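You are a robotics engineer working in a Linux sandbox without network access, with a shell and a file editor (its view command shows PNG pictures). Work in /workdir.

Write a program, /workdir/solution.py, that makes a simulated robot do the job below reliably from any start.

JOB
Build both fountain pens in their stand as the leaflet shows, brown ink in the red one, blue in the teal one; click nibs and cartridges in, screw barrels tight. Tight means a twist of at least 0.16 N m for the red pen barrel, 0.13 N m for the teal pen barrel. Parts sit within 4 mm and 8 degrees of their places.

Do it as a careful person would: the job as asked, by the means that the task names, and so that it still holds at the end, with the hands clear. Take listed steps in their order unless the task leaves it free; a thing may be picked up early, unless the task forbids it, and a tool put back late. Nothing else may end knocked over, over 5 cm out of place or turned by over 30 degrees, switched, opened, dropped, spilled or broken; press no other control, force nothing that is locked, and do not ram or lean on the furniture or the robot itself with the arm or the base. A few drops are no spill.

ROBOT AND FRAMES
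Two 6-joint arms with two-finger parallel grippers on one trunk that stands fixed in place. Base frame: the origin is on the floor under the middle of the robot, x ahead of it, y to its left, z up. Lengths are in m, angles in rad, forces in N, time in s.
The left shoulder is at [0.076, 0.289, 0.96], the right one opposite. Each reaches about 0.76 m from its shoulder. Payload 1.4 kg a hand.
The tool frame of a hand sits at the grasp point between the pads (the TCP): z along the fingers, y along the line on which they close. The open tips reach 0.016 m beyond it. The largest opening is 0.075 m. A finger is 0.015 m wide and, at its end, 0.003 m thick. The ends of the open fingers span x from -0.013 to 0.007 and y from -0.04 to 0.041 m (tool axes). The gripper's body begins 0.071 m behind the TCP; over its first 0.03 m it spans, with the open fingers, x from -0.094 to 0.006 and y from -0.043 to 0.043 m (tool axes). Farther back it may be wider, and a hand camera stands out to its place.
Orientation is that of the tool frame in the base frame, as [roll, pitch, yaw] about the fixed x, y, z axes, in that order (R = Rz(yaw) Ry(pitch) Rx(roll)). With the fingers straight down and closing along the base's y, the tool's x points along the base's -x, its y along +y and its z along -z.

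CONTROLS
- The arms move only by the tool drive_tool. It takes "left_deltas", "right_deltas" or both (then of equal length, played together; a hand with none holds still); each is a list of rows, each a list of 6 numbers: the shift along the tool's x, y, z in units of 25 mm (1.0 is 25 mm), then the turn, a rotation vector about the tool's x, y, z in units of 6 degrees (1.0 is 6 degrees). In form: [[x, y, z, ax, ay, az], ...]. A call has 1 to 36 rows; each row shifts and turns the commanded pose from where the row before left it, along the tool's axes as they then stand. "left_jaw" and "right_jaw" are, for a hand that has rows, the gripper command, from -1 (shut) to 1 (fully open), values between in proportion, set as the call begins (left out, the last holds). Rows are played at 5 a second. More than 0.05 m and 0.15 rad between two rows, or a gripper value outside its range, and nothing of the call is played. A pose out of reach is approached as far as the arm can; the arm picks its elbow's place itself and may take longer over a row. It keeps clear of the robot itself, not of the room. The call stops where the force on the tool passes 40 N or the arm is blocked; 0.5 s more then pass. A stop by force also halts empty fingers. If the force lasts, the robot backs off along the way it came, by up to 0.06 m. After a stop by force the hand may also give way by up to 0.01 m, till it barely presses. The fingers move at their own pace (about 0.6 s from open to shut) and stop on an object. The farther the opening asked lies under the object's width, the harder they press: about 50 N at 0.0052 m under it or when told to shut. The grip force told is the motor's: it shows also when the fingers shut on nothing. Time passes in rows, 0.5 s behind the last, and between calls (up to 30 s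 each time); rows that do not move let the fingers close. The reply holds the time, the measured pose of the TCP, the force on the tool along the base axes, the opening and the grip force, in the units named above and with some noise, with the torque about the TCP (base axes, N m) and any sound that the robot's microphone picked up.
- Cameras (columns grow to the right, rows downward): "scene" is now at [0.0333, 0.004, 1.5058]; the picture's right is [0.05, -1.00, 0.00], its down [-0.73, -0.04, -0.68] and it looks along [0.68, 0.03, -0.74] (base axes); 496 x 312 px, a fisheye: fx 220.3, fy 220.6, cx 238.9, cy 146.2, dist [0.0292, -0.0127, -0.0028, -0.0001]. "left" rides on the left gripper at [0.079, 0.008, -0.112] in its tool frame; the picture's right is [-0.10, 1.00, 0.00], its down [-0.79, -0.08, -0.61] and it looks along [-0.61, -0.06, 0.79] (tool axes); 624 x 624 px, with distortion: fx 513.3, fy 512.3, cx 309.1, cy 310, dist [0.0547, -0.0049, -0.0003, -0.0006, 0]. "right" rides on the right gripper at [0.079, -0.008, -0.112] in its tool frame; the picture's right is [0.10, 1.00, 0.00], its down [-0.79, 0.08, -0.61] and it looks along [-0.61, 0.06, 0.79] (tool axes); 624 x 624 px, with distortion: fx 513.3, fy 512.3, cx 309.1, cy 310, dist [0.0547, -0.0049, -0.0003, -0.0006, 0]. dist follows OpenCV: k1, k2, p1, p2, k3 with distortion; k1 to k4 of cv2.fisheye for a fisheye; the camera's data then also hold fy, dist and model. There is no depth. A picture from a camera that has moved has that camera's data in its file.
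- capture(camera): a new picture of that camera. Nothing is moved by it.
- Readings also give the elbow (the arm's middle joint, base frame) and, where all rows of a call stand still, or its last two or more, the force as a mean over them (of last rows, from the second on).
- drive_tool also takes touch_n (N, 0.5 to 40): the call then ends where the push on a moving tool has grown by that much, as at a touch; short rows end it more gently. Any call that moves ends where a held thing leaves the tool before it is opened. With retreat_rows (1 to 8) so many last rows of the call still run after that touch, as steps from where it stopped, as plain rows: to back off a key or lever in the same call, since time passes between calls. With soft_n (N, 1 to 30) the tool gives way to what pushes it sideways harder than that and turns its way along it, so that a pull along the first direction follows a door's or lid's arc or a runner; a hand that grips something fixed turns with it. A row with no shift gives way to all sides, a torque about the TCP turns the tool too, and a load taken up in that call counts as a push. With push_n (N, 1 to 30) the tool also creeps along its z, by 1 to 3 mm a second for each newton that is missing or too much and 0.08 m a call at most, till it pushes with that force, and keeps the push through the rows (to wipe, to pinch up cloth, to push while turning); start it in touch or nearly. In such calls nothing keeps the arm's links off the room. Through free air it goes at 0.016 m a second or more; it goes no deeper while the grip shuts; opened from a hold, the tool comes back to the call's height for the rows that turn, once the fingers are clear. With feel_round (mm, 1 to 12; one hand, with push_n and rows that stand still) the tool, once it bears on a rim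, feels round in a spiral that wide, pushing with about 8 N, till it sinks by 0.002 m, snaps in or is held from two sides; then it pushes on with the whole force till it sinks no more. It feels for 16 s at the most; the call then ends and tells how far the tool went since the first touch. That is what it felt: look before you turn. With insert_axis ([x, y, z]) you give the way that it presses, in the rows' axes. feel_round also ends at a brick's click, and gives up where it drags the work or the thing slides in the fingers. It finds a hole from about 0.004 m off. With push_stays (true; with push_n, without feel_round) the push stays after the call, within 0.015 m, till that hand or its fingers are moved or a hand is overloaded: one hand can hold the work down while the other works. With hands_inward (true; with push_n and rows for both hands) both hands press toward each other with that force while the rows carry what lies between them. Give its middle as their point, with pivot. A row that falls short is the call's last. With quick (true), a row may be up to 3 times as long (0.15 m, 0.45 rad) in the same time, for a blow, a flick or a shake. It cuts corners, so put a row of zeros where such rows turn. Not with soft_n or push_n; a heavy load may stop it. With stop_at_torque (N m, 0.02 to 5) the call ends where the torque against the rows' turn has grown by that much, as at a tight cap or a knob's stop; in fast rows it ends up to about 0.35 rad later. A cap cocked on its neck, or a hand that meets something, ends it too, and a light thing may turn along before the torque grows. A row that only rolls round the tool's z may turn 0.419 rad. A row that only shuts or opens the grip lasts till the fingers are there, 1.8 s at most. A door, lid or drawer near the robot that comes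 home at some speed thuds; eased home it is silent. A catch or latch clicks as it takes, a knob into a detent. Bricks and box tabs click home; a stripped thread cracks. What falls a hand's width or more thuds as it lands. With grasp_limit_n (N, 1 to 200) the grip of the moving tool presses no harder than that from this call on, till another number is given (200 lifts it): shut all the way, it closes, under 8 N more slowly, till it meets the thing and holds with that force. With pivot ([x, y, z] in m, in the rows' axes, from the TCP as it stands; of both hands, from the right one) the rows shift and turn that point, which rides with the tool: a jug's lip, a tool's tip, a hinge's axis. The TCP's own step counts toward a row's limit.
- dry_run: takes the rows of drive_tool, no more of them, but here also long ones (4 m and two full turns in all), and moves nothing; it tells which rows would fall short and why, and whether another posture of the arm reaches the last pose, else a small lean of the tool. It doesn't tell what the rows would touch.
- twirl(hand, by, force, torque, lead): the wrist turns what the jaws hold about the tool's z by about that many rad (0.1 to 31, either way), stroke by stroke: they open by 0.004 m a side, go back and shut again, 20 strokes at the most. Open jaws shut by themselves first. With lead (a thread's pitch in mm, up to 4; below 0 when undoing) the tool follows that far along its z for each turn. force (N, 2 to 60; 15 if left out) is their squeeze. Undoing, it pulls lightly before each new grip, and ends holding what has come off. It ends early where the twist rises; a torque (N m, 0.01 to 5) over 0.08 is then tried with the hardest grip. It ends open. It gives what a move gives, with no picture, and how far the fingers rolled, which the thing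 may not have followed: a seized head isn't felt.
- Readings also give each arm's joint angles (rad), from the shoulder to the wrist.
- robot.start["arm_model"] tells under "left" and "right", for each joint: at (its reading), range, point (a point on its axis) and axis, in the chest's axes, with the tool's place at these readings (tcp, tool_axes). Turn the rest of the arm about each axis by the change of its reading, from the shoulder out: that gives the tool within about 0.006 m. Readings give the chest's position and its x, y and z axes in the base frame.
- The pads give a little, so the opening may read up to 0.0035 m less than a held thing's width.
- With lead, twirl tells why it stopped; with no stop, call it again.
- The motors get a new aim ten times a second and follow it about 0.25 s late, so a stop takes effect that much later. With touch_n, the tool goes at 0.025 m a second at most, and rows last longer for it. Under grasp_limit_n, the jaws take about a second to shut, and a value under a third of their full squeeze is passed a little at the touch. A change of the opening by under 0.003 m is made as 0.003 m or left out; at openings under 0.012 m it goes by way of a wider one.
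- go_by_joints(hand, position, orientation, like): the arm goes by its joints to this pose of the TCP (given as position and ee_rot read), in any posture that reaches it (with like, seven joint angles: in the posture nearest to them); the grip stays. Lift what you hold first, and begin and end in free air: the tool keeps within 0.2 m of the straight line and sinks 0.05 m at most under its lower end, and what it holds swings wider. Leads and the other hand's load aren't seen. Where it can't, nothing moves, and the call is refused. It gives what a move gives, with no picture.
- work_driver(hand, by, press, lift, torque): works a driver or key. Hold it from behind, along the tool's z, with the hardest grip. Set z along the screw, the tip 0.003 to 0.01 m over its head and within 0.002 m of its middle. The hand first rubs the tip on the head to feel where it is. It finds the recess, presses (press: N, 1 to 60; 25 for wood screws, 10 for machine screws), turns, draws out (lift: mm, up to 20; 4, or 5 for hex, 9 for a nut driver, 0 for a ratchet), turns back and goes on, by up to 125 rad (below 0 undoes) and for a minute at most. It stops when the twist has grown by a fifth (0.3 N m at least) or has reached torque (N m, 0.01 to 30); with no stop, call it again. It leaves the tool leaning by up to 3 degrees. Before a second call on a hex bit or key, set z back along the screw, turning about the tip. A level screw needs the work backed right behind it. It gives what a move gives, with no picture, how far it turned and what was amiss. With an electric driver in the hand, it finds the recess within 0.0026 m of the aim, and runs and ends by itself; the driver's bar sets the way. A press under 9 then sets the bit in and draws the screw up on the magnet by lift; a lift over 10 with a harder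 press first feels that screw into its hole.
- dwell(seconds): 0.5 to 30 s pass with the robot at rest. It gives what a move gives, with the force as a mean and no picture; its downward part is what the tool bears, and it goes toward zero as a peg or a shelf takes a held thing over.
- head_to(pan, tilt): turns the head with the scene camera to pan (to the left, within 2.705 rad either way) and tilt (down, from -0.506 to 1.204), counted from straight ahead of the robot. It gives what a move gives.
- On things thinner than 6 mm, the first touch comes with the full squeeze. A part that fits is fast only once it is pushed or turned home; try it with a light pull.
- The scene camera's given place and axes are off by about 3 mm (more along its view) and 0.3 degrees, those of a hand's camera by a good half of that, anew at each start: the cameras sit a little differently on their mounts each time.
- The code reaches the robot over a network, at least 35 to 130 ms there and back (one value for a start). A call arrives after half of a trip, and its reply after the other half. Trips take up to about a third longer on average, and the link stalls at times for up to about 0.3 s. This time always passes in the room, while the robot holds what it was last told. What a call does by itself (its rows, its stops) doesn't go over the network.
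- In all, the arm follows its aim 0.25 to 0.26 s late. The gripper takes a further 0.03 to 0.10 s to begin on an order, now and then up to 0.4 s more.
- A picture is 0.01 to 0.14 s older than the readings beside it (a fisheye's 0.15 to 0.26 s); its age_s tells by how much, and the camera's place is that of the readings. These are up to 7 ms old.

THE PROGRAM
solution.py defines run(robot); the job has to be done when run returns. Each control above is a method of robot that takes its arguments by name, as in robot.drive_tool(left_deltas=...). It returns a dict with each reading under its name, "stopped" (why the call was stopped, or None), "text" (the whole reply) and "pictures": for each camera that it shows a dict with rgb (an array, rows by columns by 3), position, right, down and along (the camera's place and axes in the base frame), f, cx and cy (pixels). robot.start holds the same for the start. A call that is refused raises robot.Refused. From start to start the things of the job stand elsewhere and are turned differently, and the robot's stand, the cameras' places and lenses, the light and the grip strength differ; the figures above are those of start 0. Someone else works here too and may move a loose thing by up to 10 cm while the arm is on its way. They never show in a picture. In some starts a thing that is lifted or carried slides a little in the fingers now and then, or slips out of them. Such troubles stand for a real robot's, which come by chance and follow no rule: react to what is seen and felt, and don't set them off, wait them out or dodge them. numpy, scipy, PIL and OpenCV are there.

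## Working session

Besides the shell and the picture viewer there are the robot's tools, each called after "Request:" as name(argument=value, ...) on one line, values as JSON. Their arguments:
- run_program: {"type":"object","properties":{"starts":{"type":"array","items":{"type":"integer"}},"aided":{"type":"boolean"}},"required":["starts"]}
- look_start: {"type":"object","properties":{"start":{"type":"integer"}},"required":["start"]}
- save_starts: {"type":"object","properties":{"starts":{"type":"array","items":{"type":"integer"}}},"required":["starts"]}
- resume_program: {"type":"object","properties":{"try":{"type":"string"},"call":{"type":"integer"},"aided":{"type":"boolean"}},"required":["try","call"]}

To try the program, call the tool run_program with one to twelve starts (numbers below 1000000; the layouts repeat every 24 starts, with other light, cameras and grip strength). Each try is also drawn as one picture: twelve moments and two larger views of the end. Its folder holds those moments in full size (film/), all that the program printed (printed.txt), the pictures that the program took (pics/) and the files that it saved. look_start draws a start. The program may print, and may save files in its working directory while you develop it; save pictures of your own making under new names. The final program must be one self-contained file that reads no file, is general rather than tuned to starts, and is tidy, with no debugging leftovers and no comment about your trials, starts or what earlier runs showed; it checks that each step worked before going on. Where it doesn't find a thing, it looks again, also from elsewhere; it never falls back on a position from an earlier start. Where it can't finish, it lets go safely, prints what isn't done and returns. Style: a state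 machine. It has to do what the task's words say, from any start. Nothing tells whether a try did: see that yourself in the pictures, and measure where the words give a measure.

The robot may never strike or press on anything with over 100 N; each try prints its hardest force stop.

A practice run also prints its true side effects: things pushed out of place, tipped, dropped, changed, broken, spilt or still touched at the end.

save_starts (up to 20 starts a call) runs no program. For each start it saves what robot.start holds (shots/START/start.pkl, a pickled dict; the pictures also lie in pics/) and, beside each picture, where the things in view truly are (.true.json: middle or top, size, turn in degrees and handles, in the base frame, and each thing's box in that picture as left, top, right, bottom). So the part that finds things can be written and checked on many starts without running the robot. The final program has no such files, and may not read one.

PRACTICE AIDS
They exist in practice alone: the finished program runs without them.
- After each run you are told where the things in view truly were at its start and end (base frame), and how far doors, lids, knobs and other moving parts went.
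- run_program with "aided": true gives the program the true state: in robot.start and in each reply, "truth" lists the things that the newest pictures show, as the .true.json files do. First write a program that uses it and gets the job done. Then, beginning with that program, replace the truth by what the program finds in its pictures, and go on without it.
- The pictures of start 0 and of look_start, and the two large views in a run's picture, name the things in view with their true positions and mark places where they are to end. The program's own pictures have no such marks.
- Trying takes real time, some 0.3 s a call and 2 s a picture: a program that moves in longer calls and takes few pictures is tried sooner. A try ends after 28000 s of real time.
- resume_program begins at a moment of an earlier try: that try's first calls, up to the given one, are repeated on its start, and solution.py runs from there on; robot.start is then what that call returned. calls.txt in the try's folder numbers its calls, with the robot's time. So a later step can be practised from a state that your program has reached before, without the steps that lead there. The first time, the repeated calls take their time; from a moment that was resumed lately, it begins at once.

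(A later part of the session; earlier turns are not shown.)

```bash
cd /workdir; wc -l dev/src/*.py; ls dev; ls
```

```text
  188 dev/src/a_geom.py
  175 dev/src/b1_shapes.py
   72 dev/src/b2_parts.py
  124 dev/src/c_vision.py
  424 dev/src/d_world.py
  193 dev/src/e_rig.py
  170 dev/src/f_plan.py
   55 dev/src/g_find.py
   43 dev/src/h_grips.py
 1444 total
build.sh
bx.sh
data.py
dbg.py
e1.py
e2.py
e3.py
e4.py
hz.py
j.py
j2.py
k0.py
keep.pkl
kin.py
lay.py
lead.py
lib.py
log.py
m.png
m0.png
m1.png
mk.sh
mont.py
om.py
pair.npy
sim.py
src
t.py
t2.py
t3.py
t4.py
t5.py
t6.py
tip0.py
tip1.py
two.py
two2.py
two3.pkl
two3.py
vis0.py
x0.py
x1.py
x2.py
x3.py
x4.py
x5.py
x6.py
z.py
dev
pics
runs
shots
solution.py
start0
```

```bash
cd /workdir/dev/src; cat a_geom.py b1_shapes.py b2_parts.py
```

```text
"""Builds two fountain pens in their stand: caps, nib sections, ink cartridges, barrels.

The arms are soft and their readings are degrees off, so everything is done by sight. Shape models
of the things are fitted to the edges in the pictures, and one Kalman filter holds the poses of the
things, the poses of held parts in the fingers and the errors of both arms. A state machine takes
each part through find, pick, (hand over), insert, (screw) and check.
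"""
import functools
import itertools

import cv2
import numpy as np
from scipy.spatial import ConvexHull
from scipy.spatial.transform import Rotation

# ---------------------------------------------------------------------------------------------
# Geometry and kinematics
# ---------------------------------------------------------------------------------------------

MM = 0.001
DEG = np.pi / 180
EX, EY, UP = np.eye(3)
HANDS = ("left", "right")
SIDE = {"left": 1, "right": -1}
OTHER = {"left": "right", "right": "left"}

UPPER_ARM = 0.264
FOREARM = np.array([0.245, 0.0, 0.06])
WRIST_LINK = 0.074
WRIST_TO_TCP = np.array([0.044, 0.0, 0.1663])
JOINT_LOW = np.array([-2.583, -1.536, 0.24, -1.536, 0.035, -2.059])
JOINT_HIGH = np.array([3.019, 2.059, 3.054, 1.536, 3.107, 2.059])


def norm(v):
    return np.linalg.norm(v, axis=-1)


def unit(v):
    v = np.asarray(v, float)
    return v / np.maximum(norm(v), 1e-12)[..., None]


def rot_x(a):
    c, s = np.cos(a), np.sin(a)
    return np.array([[1, 0, 0], [0, c, -s], [0, s, c]])


def rot_y(a):
    c, s = np.cos(a), np.sin(a)
    return np.array([[c, 0, s], [0, 1, 0], [-s, 0, c]])


def rot_z(a):
    c, s = np.cos(a), np.sin(a)
    return np.array([[c, -s, 0], [s, c, 0], [0, 0, 1]])


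def rot_vec(v):
    return Rotation.from_rotvec(v).as_matrix()


def vec_of(R):
    return Rotation.from_matrix(R).as_rotvec()


def skew(v):
    return np.array([[0, -v[2], v[1]], [v[2], 0, -v[0]], [-v[1], v[0], 0]])


def angle_between(a, b):
    return np.arctan2(norm(np.cross(a, b)), np.dot(a, b))


def rot_between(a, b):
    """The shortest turn that takes direction a to direction b."""
    axis = np.cross(a, b)
    if norm(axis) < 1e-9:
        axis = np.cross(a, [0.3, 0.5, 0.8])
    return rot_vec(unit(axis) * angle_between(a, b))


def bearing(v):
    return np.arctan2(v[1], v[0])


def wrap(a):
    return (a + np.pi) % (2 * np.pi) - np.pi


class Pose:
    """A rigid transform; `@` chains poses or carries points."""

    def __init__(self, R=None, p=(0, 0, 0)):
        self.R = np.eye(3) if R is None else np.array(R, float)
        self.p = np.array(p, float)

    def __matmul__(self, other):
        if isinstance(other, Pose):
            return Pose(self.R @ other.R, self.R @ other.p + self.p)
        return np.asarray(other, float) @ self.R.T + self.p

    @property
    def axis(self):
        return self.R[:, 2]

    def along(self, z):
        return self.p + z * self.axis

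    def inv(self):
        return Pose(self.R.T, -self.R.T @ self.p)

    def shifted(self, v):
        return Pose(self.R, self.p + v)

    def turned(self, R, about):
        return Pose(R @ self.R, about + R @ (self.p - about))

    def toward(self, other, share):
        turn = rot_vec(share * vec_of(self.R.T @ other.R))
        return Pose(self.R @ turn, self.p + share * (other.p - self.p))


def tool_axes(heading, tilt, lean=0.0):
    """Fingers down with the camera behind them, then tilted to point along the heading."""
    return rot_z(heading) @ rot_x(lean) @ rot_y(np.pi - tilt)


def arm_base(hand):
    return np.array([0.06, 0.3 * SIDE[hand], 0.96])


def arm_chain(hand, q):
    """The tool's pose, and a point and the axis of each joint."""
    s = SIDE[hand]
    R = rot_z(-s * q[0])
    shoulder = arm_base(hand) + 0.02 * R[:, 0]
    pitch = R[:, 1]
    R = R @ rot_y(q[1])
    elbow = shoulder + UPPER_ARM * R[:, 2]
    R = R @ rot_y(q[2] - np.pi / 2)
    knuckle = elbow + R @ FOREARM
    R = R @ rot_y(q[3])
    wrist = knuckle + WRIST_LINK * R[:, 0]
    sway = s * R[:, 2]
    R = R @ rot_z(s * (q[4] - np.pi / 2)) @ rot_x(-s * q[5]) @ rot_y(np.pi / 2)
    points = np.array([arm_base(hand), shoulder, elbow, knuckle, wrist, wrist])
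    axes = np.array([-s * UP, pitch, pitch, pitch, sway, -s * R[:, 2]])
    return Pose(R, wrist + R @ WRIST_TO_TCP), points, axes


def forward(hand, q):
    return arm_chain(hand, q)[0]


def jacobian(hand, q, point):
    """Speed of a point that rides on the tool, and the tool's spin, for each joint."""
    _, points, axes = arm_chain(hand, q)
    return np.vstack([np.cross(axes, point - points).T, axes.T])


def inverse(hand, pose):
    """Joint angles for a tool pose, or None if it is too far away."""
    s = SIDE[hand]
    wrist = pose.p - pose.R @ WRIST_TO_TCP - arm_base(hand)
    yaw = bearing(wrist)
    M = rot_z(-yaw) @ pose.R @ rot_y(-np.pi / 2)
    sway = np.arcsin(np.clip(M[1, 0], -1, 1))
    pitch = np.arctan2(-M[2, 0], M[0, 0])
    N = rot_z(-sway) @ rot_y(-pitch) @ M
    roll = np.arctan2(N[2, 1], N[1, 1])
    r = np.hypot(wrist[0], wrist[1]) - 0.02 - WRIST_LINK * np.cos(pitch)
    z = wrist[2] + WRIST_LINK * np.sin(pitch)
    a, b, d = UPPER_ARM, norm(FOREARM), np.hypot(r, z)
    if not 0.1 < d < a + b - 1e-4:
        return None
    q1 = np.pi / 2 - np.arctan2(z, r) - np.arccos((a * a + d * d - b * b) / (2 * a * d))
    q2 = np.pi - np.arccos((a * a + b * b - d * d) / (2 * a * b)) + np.arctan2(FOREARM[2], FOREARM[0])
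    return np.array([-s * yaw, q1, q2, pitch - q1 - q2 + np.pi / 2, np.pi / 2 + s * sway, -s * roll])


def joint_margin(q):
    """How far the joints are from their nearest end; a straight elbow counts as one."""
    if q is None:
        return -1.0
    return min((q - JOINT_LOW).min(), (JOINT_HIGH - q).min(), 0.5 * (q[2] - JOINT_LOW[2]))


# ---------------------------------------------------------------------------------------------
# Shapes
# ---------------------------------------------------------------------------------------------

RED, TEAL, BLUE, BROWN, GOLD, WOOD, GREY, BLACK, PALE = range(9)
UNKNOWN, HIDDEN = -1, -2


class Lathe:
    """A solid of revolution about z, from a profile of (radius, height in mm, colour up to there)."""

    def __init__(self, profile):
        points = np.array([row[:2] for row in profile], float) * MM
        self.r0, self.z0 = points[:-1].T
        self.r1, self.z1 = points[1:].T
        self.z1 = np.where(np.abs(self.z1 - self.z0) < 1e-6, self.z0 + 1e-6, self.z1)
        self.slope = (self.r1 - self.r0) / (self.z1 - self.z0)
        self.colours = np.array([row[2] for row in profile[1:]])
        self.length, self.radius = points[:, 1].max(), points[:, 0].max()
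        self.centre = np.array([0, 0, self.length / 2])
        self.bound = np.hypot(self.length / 2, self.radius)
        self.rims = points[points[:, 0] > MM]

    def radius_at(self, z):
        z = np.asarray(z, float)[..., None]
        inside = (z >= np.minimum(self.z0, self.z1)) & (z <= np.maximum(self.z0, self.z1))
        return np.where(inside, self.r0 + self.slope * (z - self.z0), 0).max(-1)

    def colour_at(self, z):
        z = np.clip(z, 1e-5, self.length - 1e-5)[:, None]
        inside = (z >= np.minimum(self.z0, self.z1)) & (z <= np.maximum(self.z0, self.z1))
        return self.colours[np.where(inside, self.r0 + self.slope * (z - self.z0), 0).argmax(-1)]

    def area_of(self, colour):
        """How much of the side view has this colour."""
        return ((self.r0 + self.r1) * np.maximum(self.z1 - self.z0, 0))[self.colours == colour].sum()

    def cast(self, eye, rays):
        """Distance to the first surface along each ray, and the colour there."""
        dx, dy, dz = (rays[:, i, None] for i in range(3))
        flat = np.abs(self.slope) > 50
        slope = np.where(flat, 0, self.slope)
        r = self.r0 + slope * (eye[2] - self.z0)
        a = dx * dx + dy * dy - (slope * dz) ** 2
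        b = eye[0] * dx + eye[1] * dy - r * slope * dz
        with np.errstate(invalid="ignore", divide="ignore"):
            root = np.sqrt(b * b - a * (eye[0] ** 2 + eye[1] ** 2 - r * r))
            t = (self.z0 - eye[2]) / dz
            rho = np.hypot(eye[0] + t * dx, eye[1] + t * dy)
            best = np.where(flat & (t > 0) & ((rho - self.r0) * (rho - self.r1) <= 0), t, np.inf)
            for t in ((-b - root) / a, (-b + root) / a):
                z = eye[2] + t * dz
                hit = ~flat & (t > 0) & ((z - self.z0) * (z - self.z1) <= 0)
                best = np.minimum(best, np.where(hit, t, np.inf))
        return best.min(1), self.colours[best.argmin(1)]

    def edges(self, eye, step):
        """Points and tangents of the outline and the rims, as seen from the eye."""
        points, tangents = [], []
        away, azimuth = np.hypot(eye[0], eye[1]), bearing(eye)
        for r0, z0, z1, slope in zip(self.r0, self.z0, self.z1, self.slope):
            if z1 - z0 < 1.5 * MM:
                continue
            n = max(1, int((z1 - z0) / step))
            z = z0 + (np.arange(n) + 0.5) / n * (z1 - z0)
            r = r0 + slope * (z - z0)
            cosine = (r0 + slope * (eye[2] - z0)) / max(away, 1e-6)
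            if abs(cosine) < 1:
                for a in azimuth + np.array([1, -1]) * np.arccos(cosine):
                    points.append(np.c_[r * np.cos(a), r * np.sin(a), z])
                    tangents.append(np.tile([slope * np.cos(a), slope * np.sin(a), 1], (n, 1)))
        for r, z in self.rims:
            ring, ring_tangents = circle([0, 0, z], r, step)
            points.append(ring)
            tangents.append(ring_tangents)
        return np.vstack(points), np.vstack(tangents)

    def distance(self, points):
        z = np.clip(points[..., 2], 1e-5, self.length - 1e-5)
        out = np.hypot(points[..., 0], points[..., 1]) - self.radius_at(z)
        return np.hypot(np.maximum(out, 0), points[..., 2] - z) + np.minimum(out, 0)

    @functools.cache
    def balls(self):
        """Centres and radii of balls that fill the shape."""
        z = np.linspace(3 * MM, self.length - 3 * MM, int(self.length / (6 * MM)))
        return np.outer(z, UP), self.radius_at(z)


def circle(centre, radius, step):
    a = np.linspace(0, 2 * np.pi, max(10, int(2 * np.pi * radius / step)), endpoint=False)
    return centre + radius * np.c_[np.cos(a), np.sin(a), 0 * a], np.c_[-np.sin(a), np.cos(a), 0 * a]


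class Convex:
    """The hull of some corners."""

    def __init__(self, corners, colour=HIDDEN):
        self.corners = np.array(corners, float)
        planes = np.unique(np.round(ConvexHull(self.corners).equations, 7), axis=0)
        self.normals, self.offsets = planes[:, :3], planes[:, 3]
        self.colour = colour
        self.centre = self.corners.mean(0)
        self.bound = norm(self.corners - self.centre).max()

    def cast(self, eye, rays):
        speed = rays @ self.normals.T
        with np.errstate(divide="ignore", invalid="ignore"):
            t = -(self.normals @ eye + self.offsets) / speed
        enter = np.where(speed < 0, t, -np.inf).max(1)
        leave = np.where(speed >= 0, t, np.inf).min(1)
        return np.where((enter < leave) & (enter > 0), enter, np.inf), np.full(len(rays), self.colour)

    def distance(self, points):
        return (points @ self.normals.T + self.offsets).max(-1)

    def wire(self, step):
        """Points along the hull's edges."""
        faces = np.abs(self.corners @ self.normals.T + self.offsets) < 1e-6
        points = [self.corners]
        for i, j in itertools.combinations(range(len(faces)), 2):
            if (faces[i] & faces[j]).sum() >= 2:
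                count = int(norm(self.corners[i] - self.corners[j]) / step) + 2
                points.append(np.linspace(self.corners[i], self.corners[j], count)[1:-1])
        return np.vstack(points)

    @functools.cache
    def balls(self):
        points = self.wire(0.012 if self.bound < 0.15 else 0.025)
        points = points[points[:, 2] > 0.02]
        return points, np.zeros(len(points))


def box_corners(x, y, z):
    return np.array(list(itertools.product(x, y, z)), float)


class Block(Convex):
    """A box on the table; its top bears discs of (x, radius in mm, colour), later ones uppermost."""

    def __init__(self, size, colour, discs):
        self.size = np.array(size, float) * MM
        x, y, self.height = self.size * [0.5, 0.5, 1]
        super().__init__(box_corners((-x, x), (-y, y), (0, self.height)), colour)
        self.discs = [(x * MM, r * MM, c) for x, r, c in discs]

    def cast(self, eye, rays):
        t, colours = super().cast(eye, rays)
        at = eye + rays * np.where(np.isfinite(t), t, 0)[:, None]
        on_top = np.abs(at[:, 2] - self.height) < 1e-5
        for x, r, colour in self.discs:
            colours[on_top & (np.hypot(at[:, 0] - x, at[:, 1]) < r)] = colour
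        return t, colours

    def edges(self, eye, step):
        """The top's rim, the upright edges and the discs; the foot is lost in its shadow."""
        x, y = self.size[:2] / 2
        top = [np.array([sx * x, sy * y, self.height]) for sx, sy in ((1, 1), (-1, 1), (-1, -1), (1, -1))]
        lines = list(zip(top, top[1:] + top[:1])) + [(p, p * [1, 1, 0.15]) for p in top]
        points, tangents = [], []
        for a, b in lines:
            n = max(2, int(norm(b - a) / (2 * step)))
            points.append(a + np.outer((np.arange(n) + 0.5) / n, b - a))
            tangents.append(np.tile(unit(b - a), (n, 1)))
        for x, r, _ in self.discs:
            ring, ring_tangents = circle([x, 0, self.height], r, step)
            points.append(ring)
            tangents.append(ring_tangents)
        return np.vstack(points), np.vstack(tangents)

    def distance(self, points):
        out = np.abs(points - self.centre) - self.size / 2
        return norm(np.maximum(out, 0)) + np.minimum(out.max(-1), 0)


def cap_shape(colour):
    return Lathe([(0, 0, colour), (7, 0, colour), (8, 1, colour), (8, 53, colour), (8, 60, GOLD),
                  (7.2, 60, GOLD), (5.9, 58.5, GOLD), (5.9, 15, BLACK), (0, 15, BLACK)])


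def nib_shape(colour):
    return Lathe([(0, 0, HIDDEN), (3, 6, HIDDEN), (3.6, 21, HIDDEN), (4.8, 21, BLACK), (5.6, 39, BLACK),
                  (8, 39, colour), (8, 52, colour), (5.3, 52, colour), (5.3, 62, GOLD), (4, 62, GOLD),
                  (4, 50, BLACK), (0, 50, BLACK)])


def cartridge_shape(colour):
    return Lathe([(0, 0, colour), (2.5, 0, colour), (3.5, 2, colour), (3.5, 37, colour), (2.5, 38, colour),
                  (0, 38, colour)])


def barrel_shape(colour):
    return Lathe([(0, 40, BLACK), (6, 40, BLACK), (6, 0, BLACK), (8, 0, colour), (8, 40, colour),
                  (6.7, 68, colour), (6.3, 70.5, GOLD), (4.5, 74, GOLD), (0, 74, GOLD)])


SOCKET_X = {RED: 45 * MM, TEAL: -45 * MM}
STAND = Block((160, 75, 32), GREY, [(45, 16, RED), (45, 8.4, BLACK), (-45, 16, TEAL), (-45, 8.4, BLACK)])
HOLDER = Block((190, 60, 46), WOOD, [(-75, 6, BLACK)])


LEAFLET = Convex([(x * MM, y * MM, z * MM) for y in (-210, 210)
                  for x, z in ((-97, 0), (-97, 4), (54, 265), (97, 0))])


def mirrored(corners, sign):
    return np.array(corners, float) * [MM, sign * MM, MM]


# A finger's pieces lie on the +y side of its pad; the other finger is their mirror image.
FINGER_PIECES = (
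    [(7, 0, 16), (7, 2.8, 16), (-5, 0, 16), (-5, 2.8, 16),
     (7.5, 0, -13), (7.5, 8, -13), (-29, 0, -13), (-29, 8, -13)],
    [(7.5, 0, -13), (7.5, 8, -13), (-29, 0, -13), (-29, 8, -13),
     (8, 3, -42), (8, 20, -42), (-61, 3, -42), (-61, 20, -42)],
    [(8, 3, -42), (8, 20, -42), (-61, 3, -42), (-61, 20, -42), (-94, 4, -53), (-94, 24, -53),
     (8, 4, -68), (8, 28, -68), (-94, 4, -68), (-94, 24, -68)],
)
FINGER_OUTLINE = np.array([(-21.4, 0, -5), (-4.8, 0, 15.2), (6.5, 2.1, 17), (6.5, 7.9, -12.6), (6.5, 16, -32)]) * MM
FINGERS = {sign: [Convex(mirrored(piece, sign)) for piece in FINGER_PIECES] for sign in (1, -1)}
PALM = [Convex(box_corners((-94, 9), (-44, 44), (-88, -62)) * MM),
        Convex(box_corners((-92, -15), (-30, 30), (-200, -88)) * MM)]
CAMERA_BODY = [Convex(box_corners((70, 104), (-22, 22), (-140, -106)) * MM),
               Convex(box_corners((-15, 75), (-14, 14), (-128, -114)) * MM)]


def hand_solids(tool, gap, with_camera=True):
    solids = [(piece, tool @ Pose(p=(0, sign * gap / 2, 0))) for sign in (1, -1) for piece in FINGERS[sign]]
    return solids + [(piece, tool) for piece in PALM + (CAMERA_BODY if with_camera else [])]


def cast_all(solids, eye, rays):
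    """Distance, colour and index of the first solid that each ray meets."""
    depth = np.full(len(rays), np.inf)
    colour = np.full(len(rays), UNKNOWN)
    index = np.full(len(rays), -1)
    for i, (shape, pose) in enumerate(solids):
        centre = pose @ shape.centre - eye
        near = np.flatnonzero(centre @ centre - (rays @ centre) ** 2 < shape.bound ** 2)
        if len(near):
            t, c = shape.cast(pose.inv() @ eye, rays[near] @ pose.R)
            first = t < depth[near]
            near = near[first]
            depth[near], colour[near], index[near] = t[first], c[first], i
    return depth, colour, index
```

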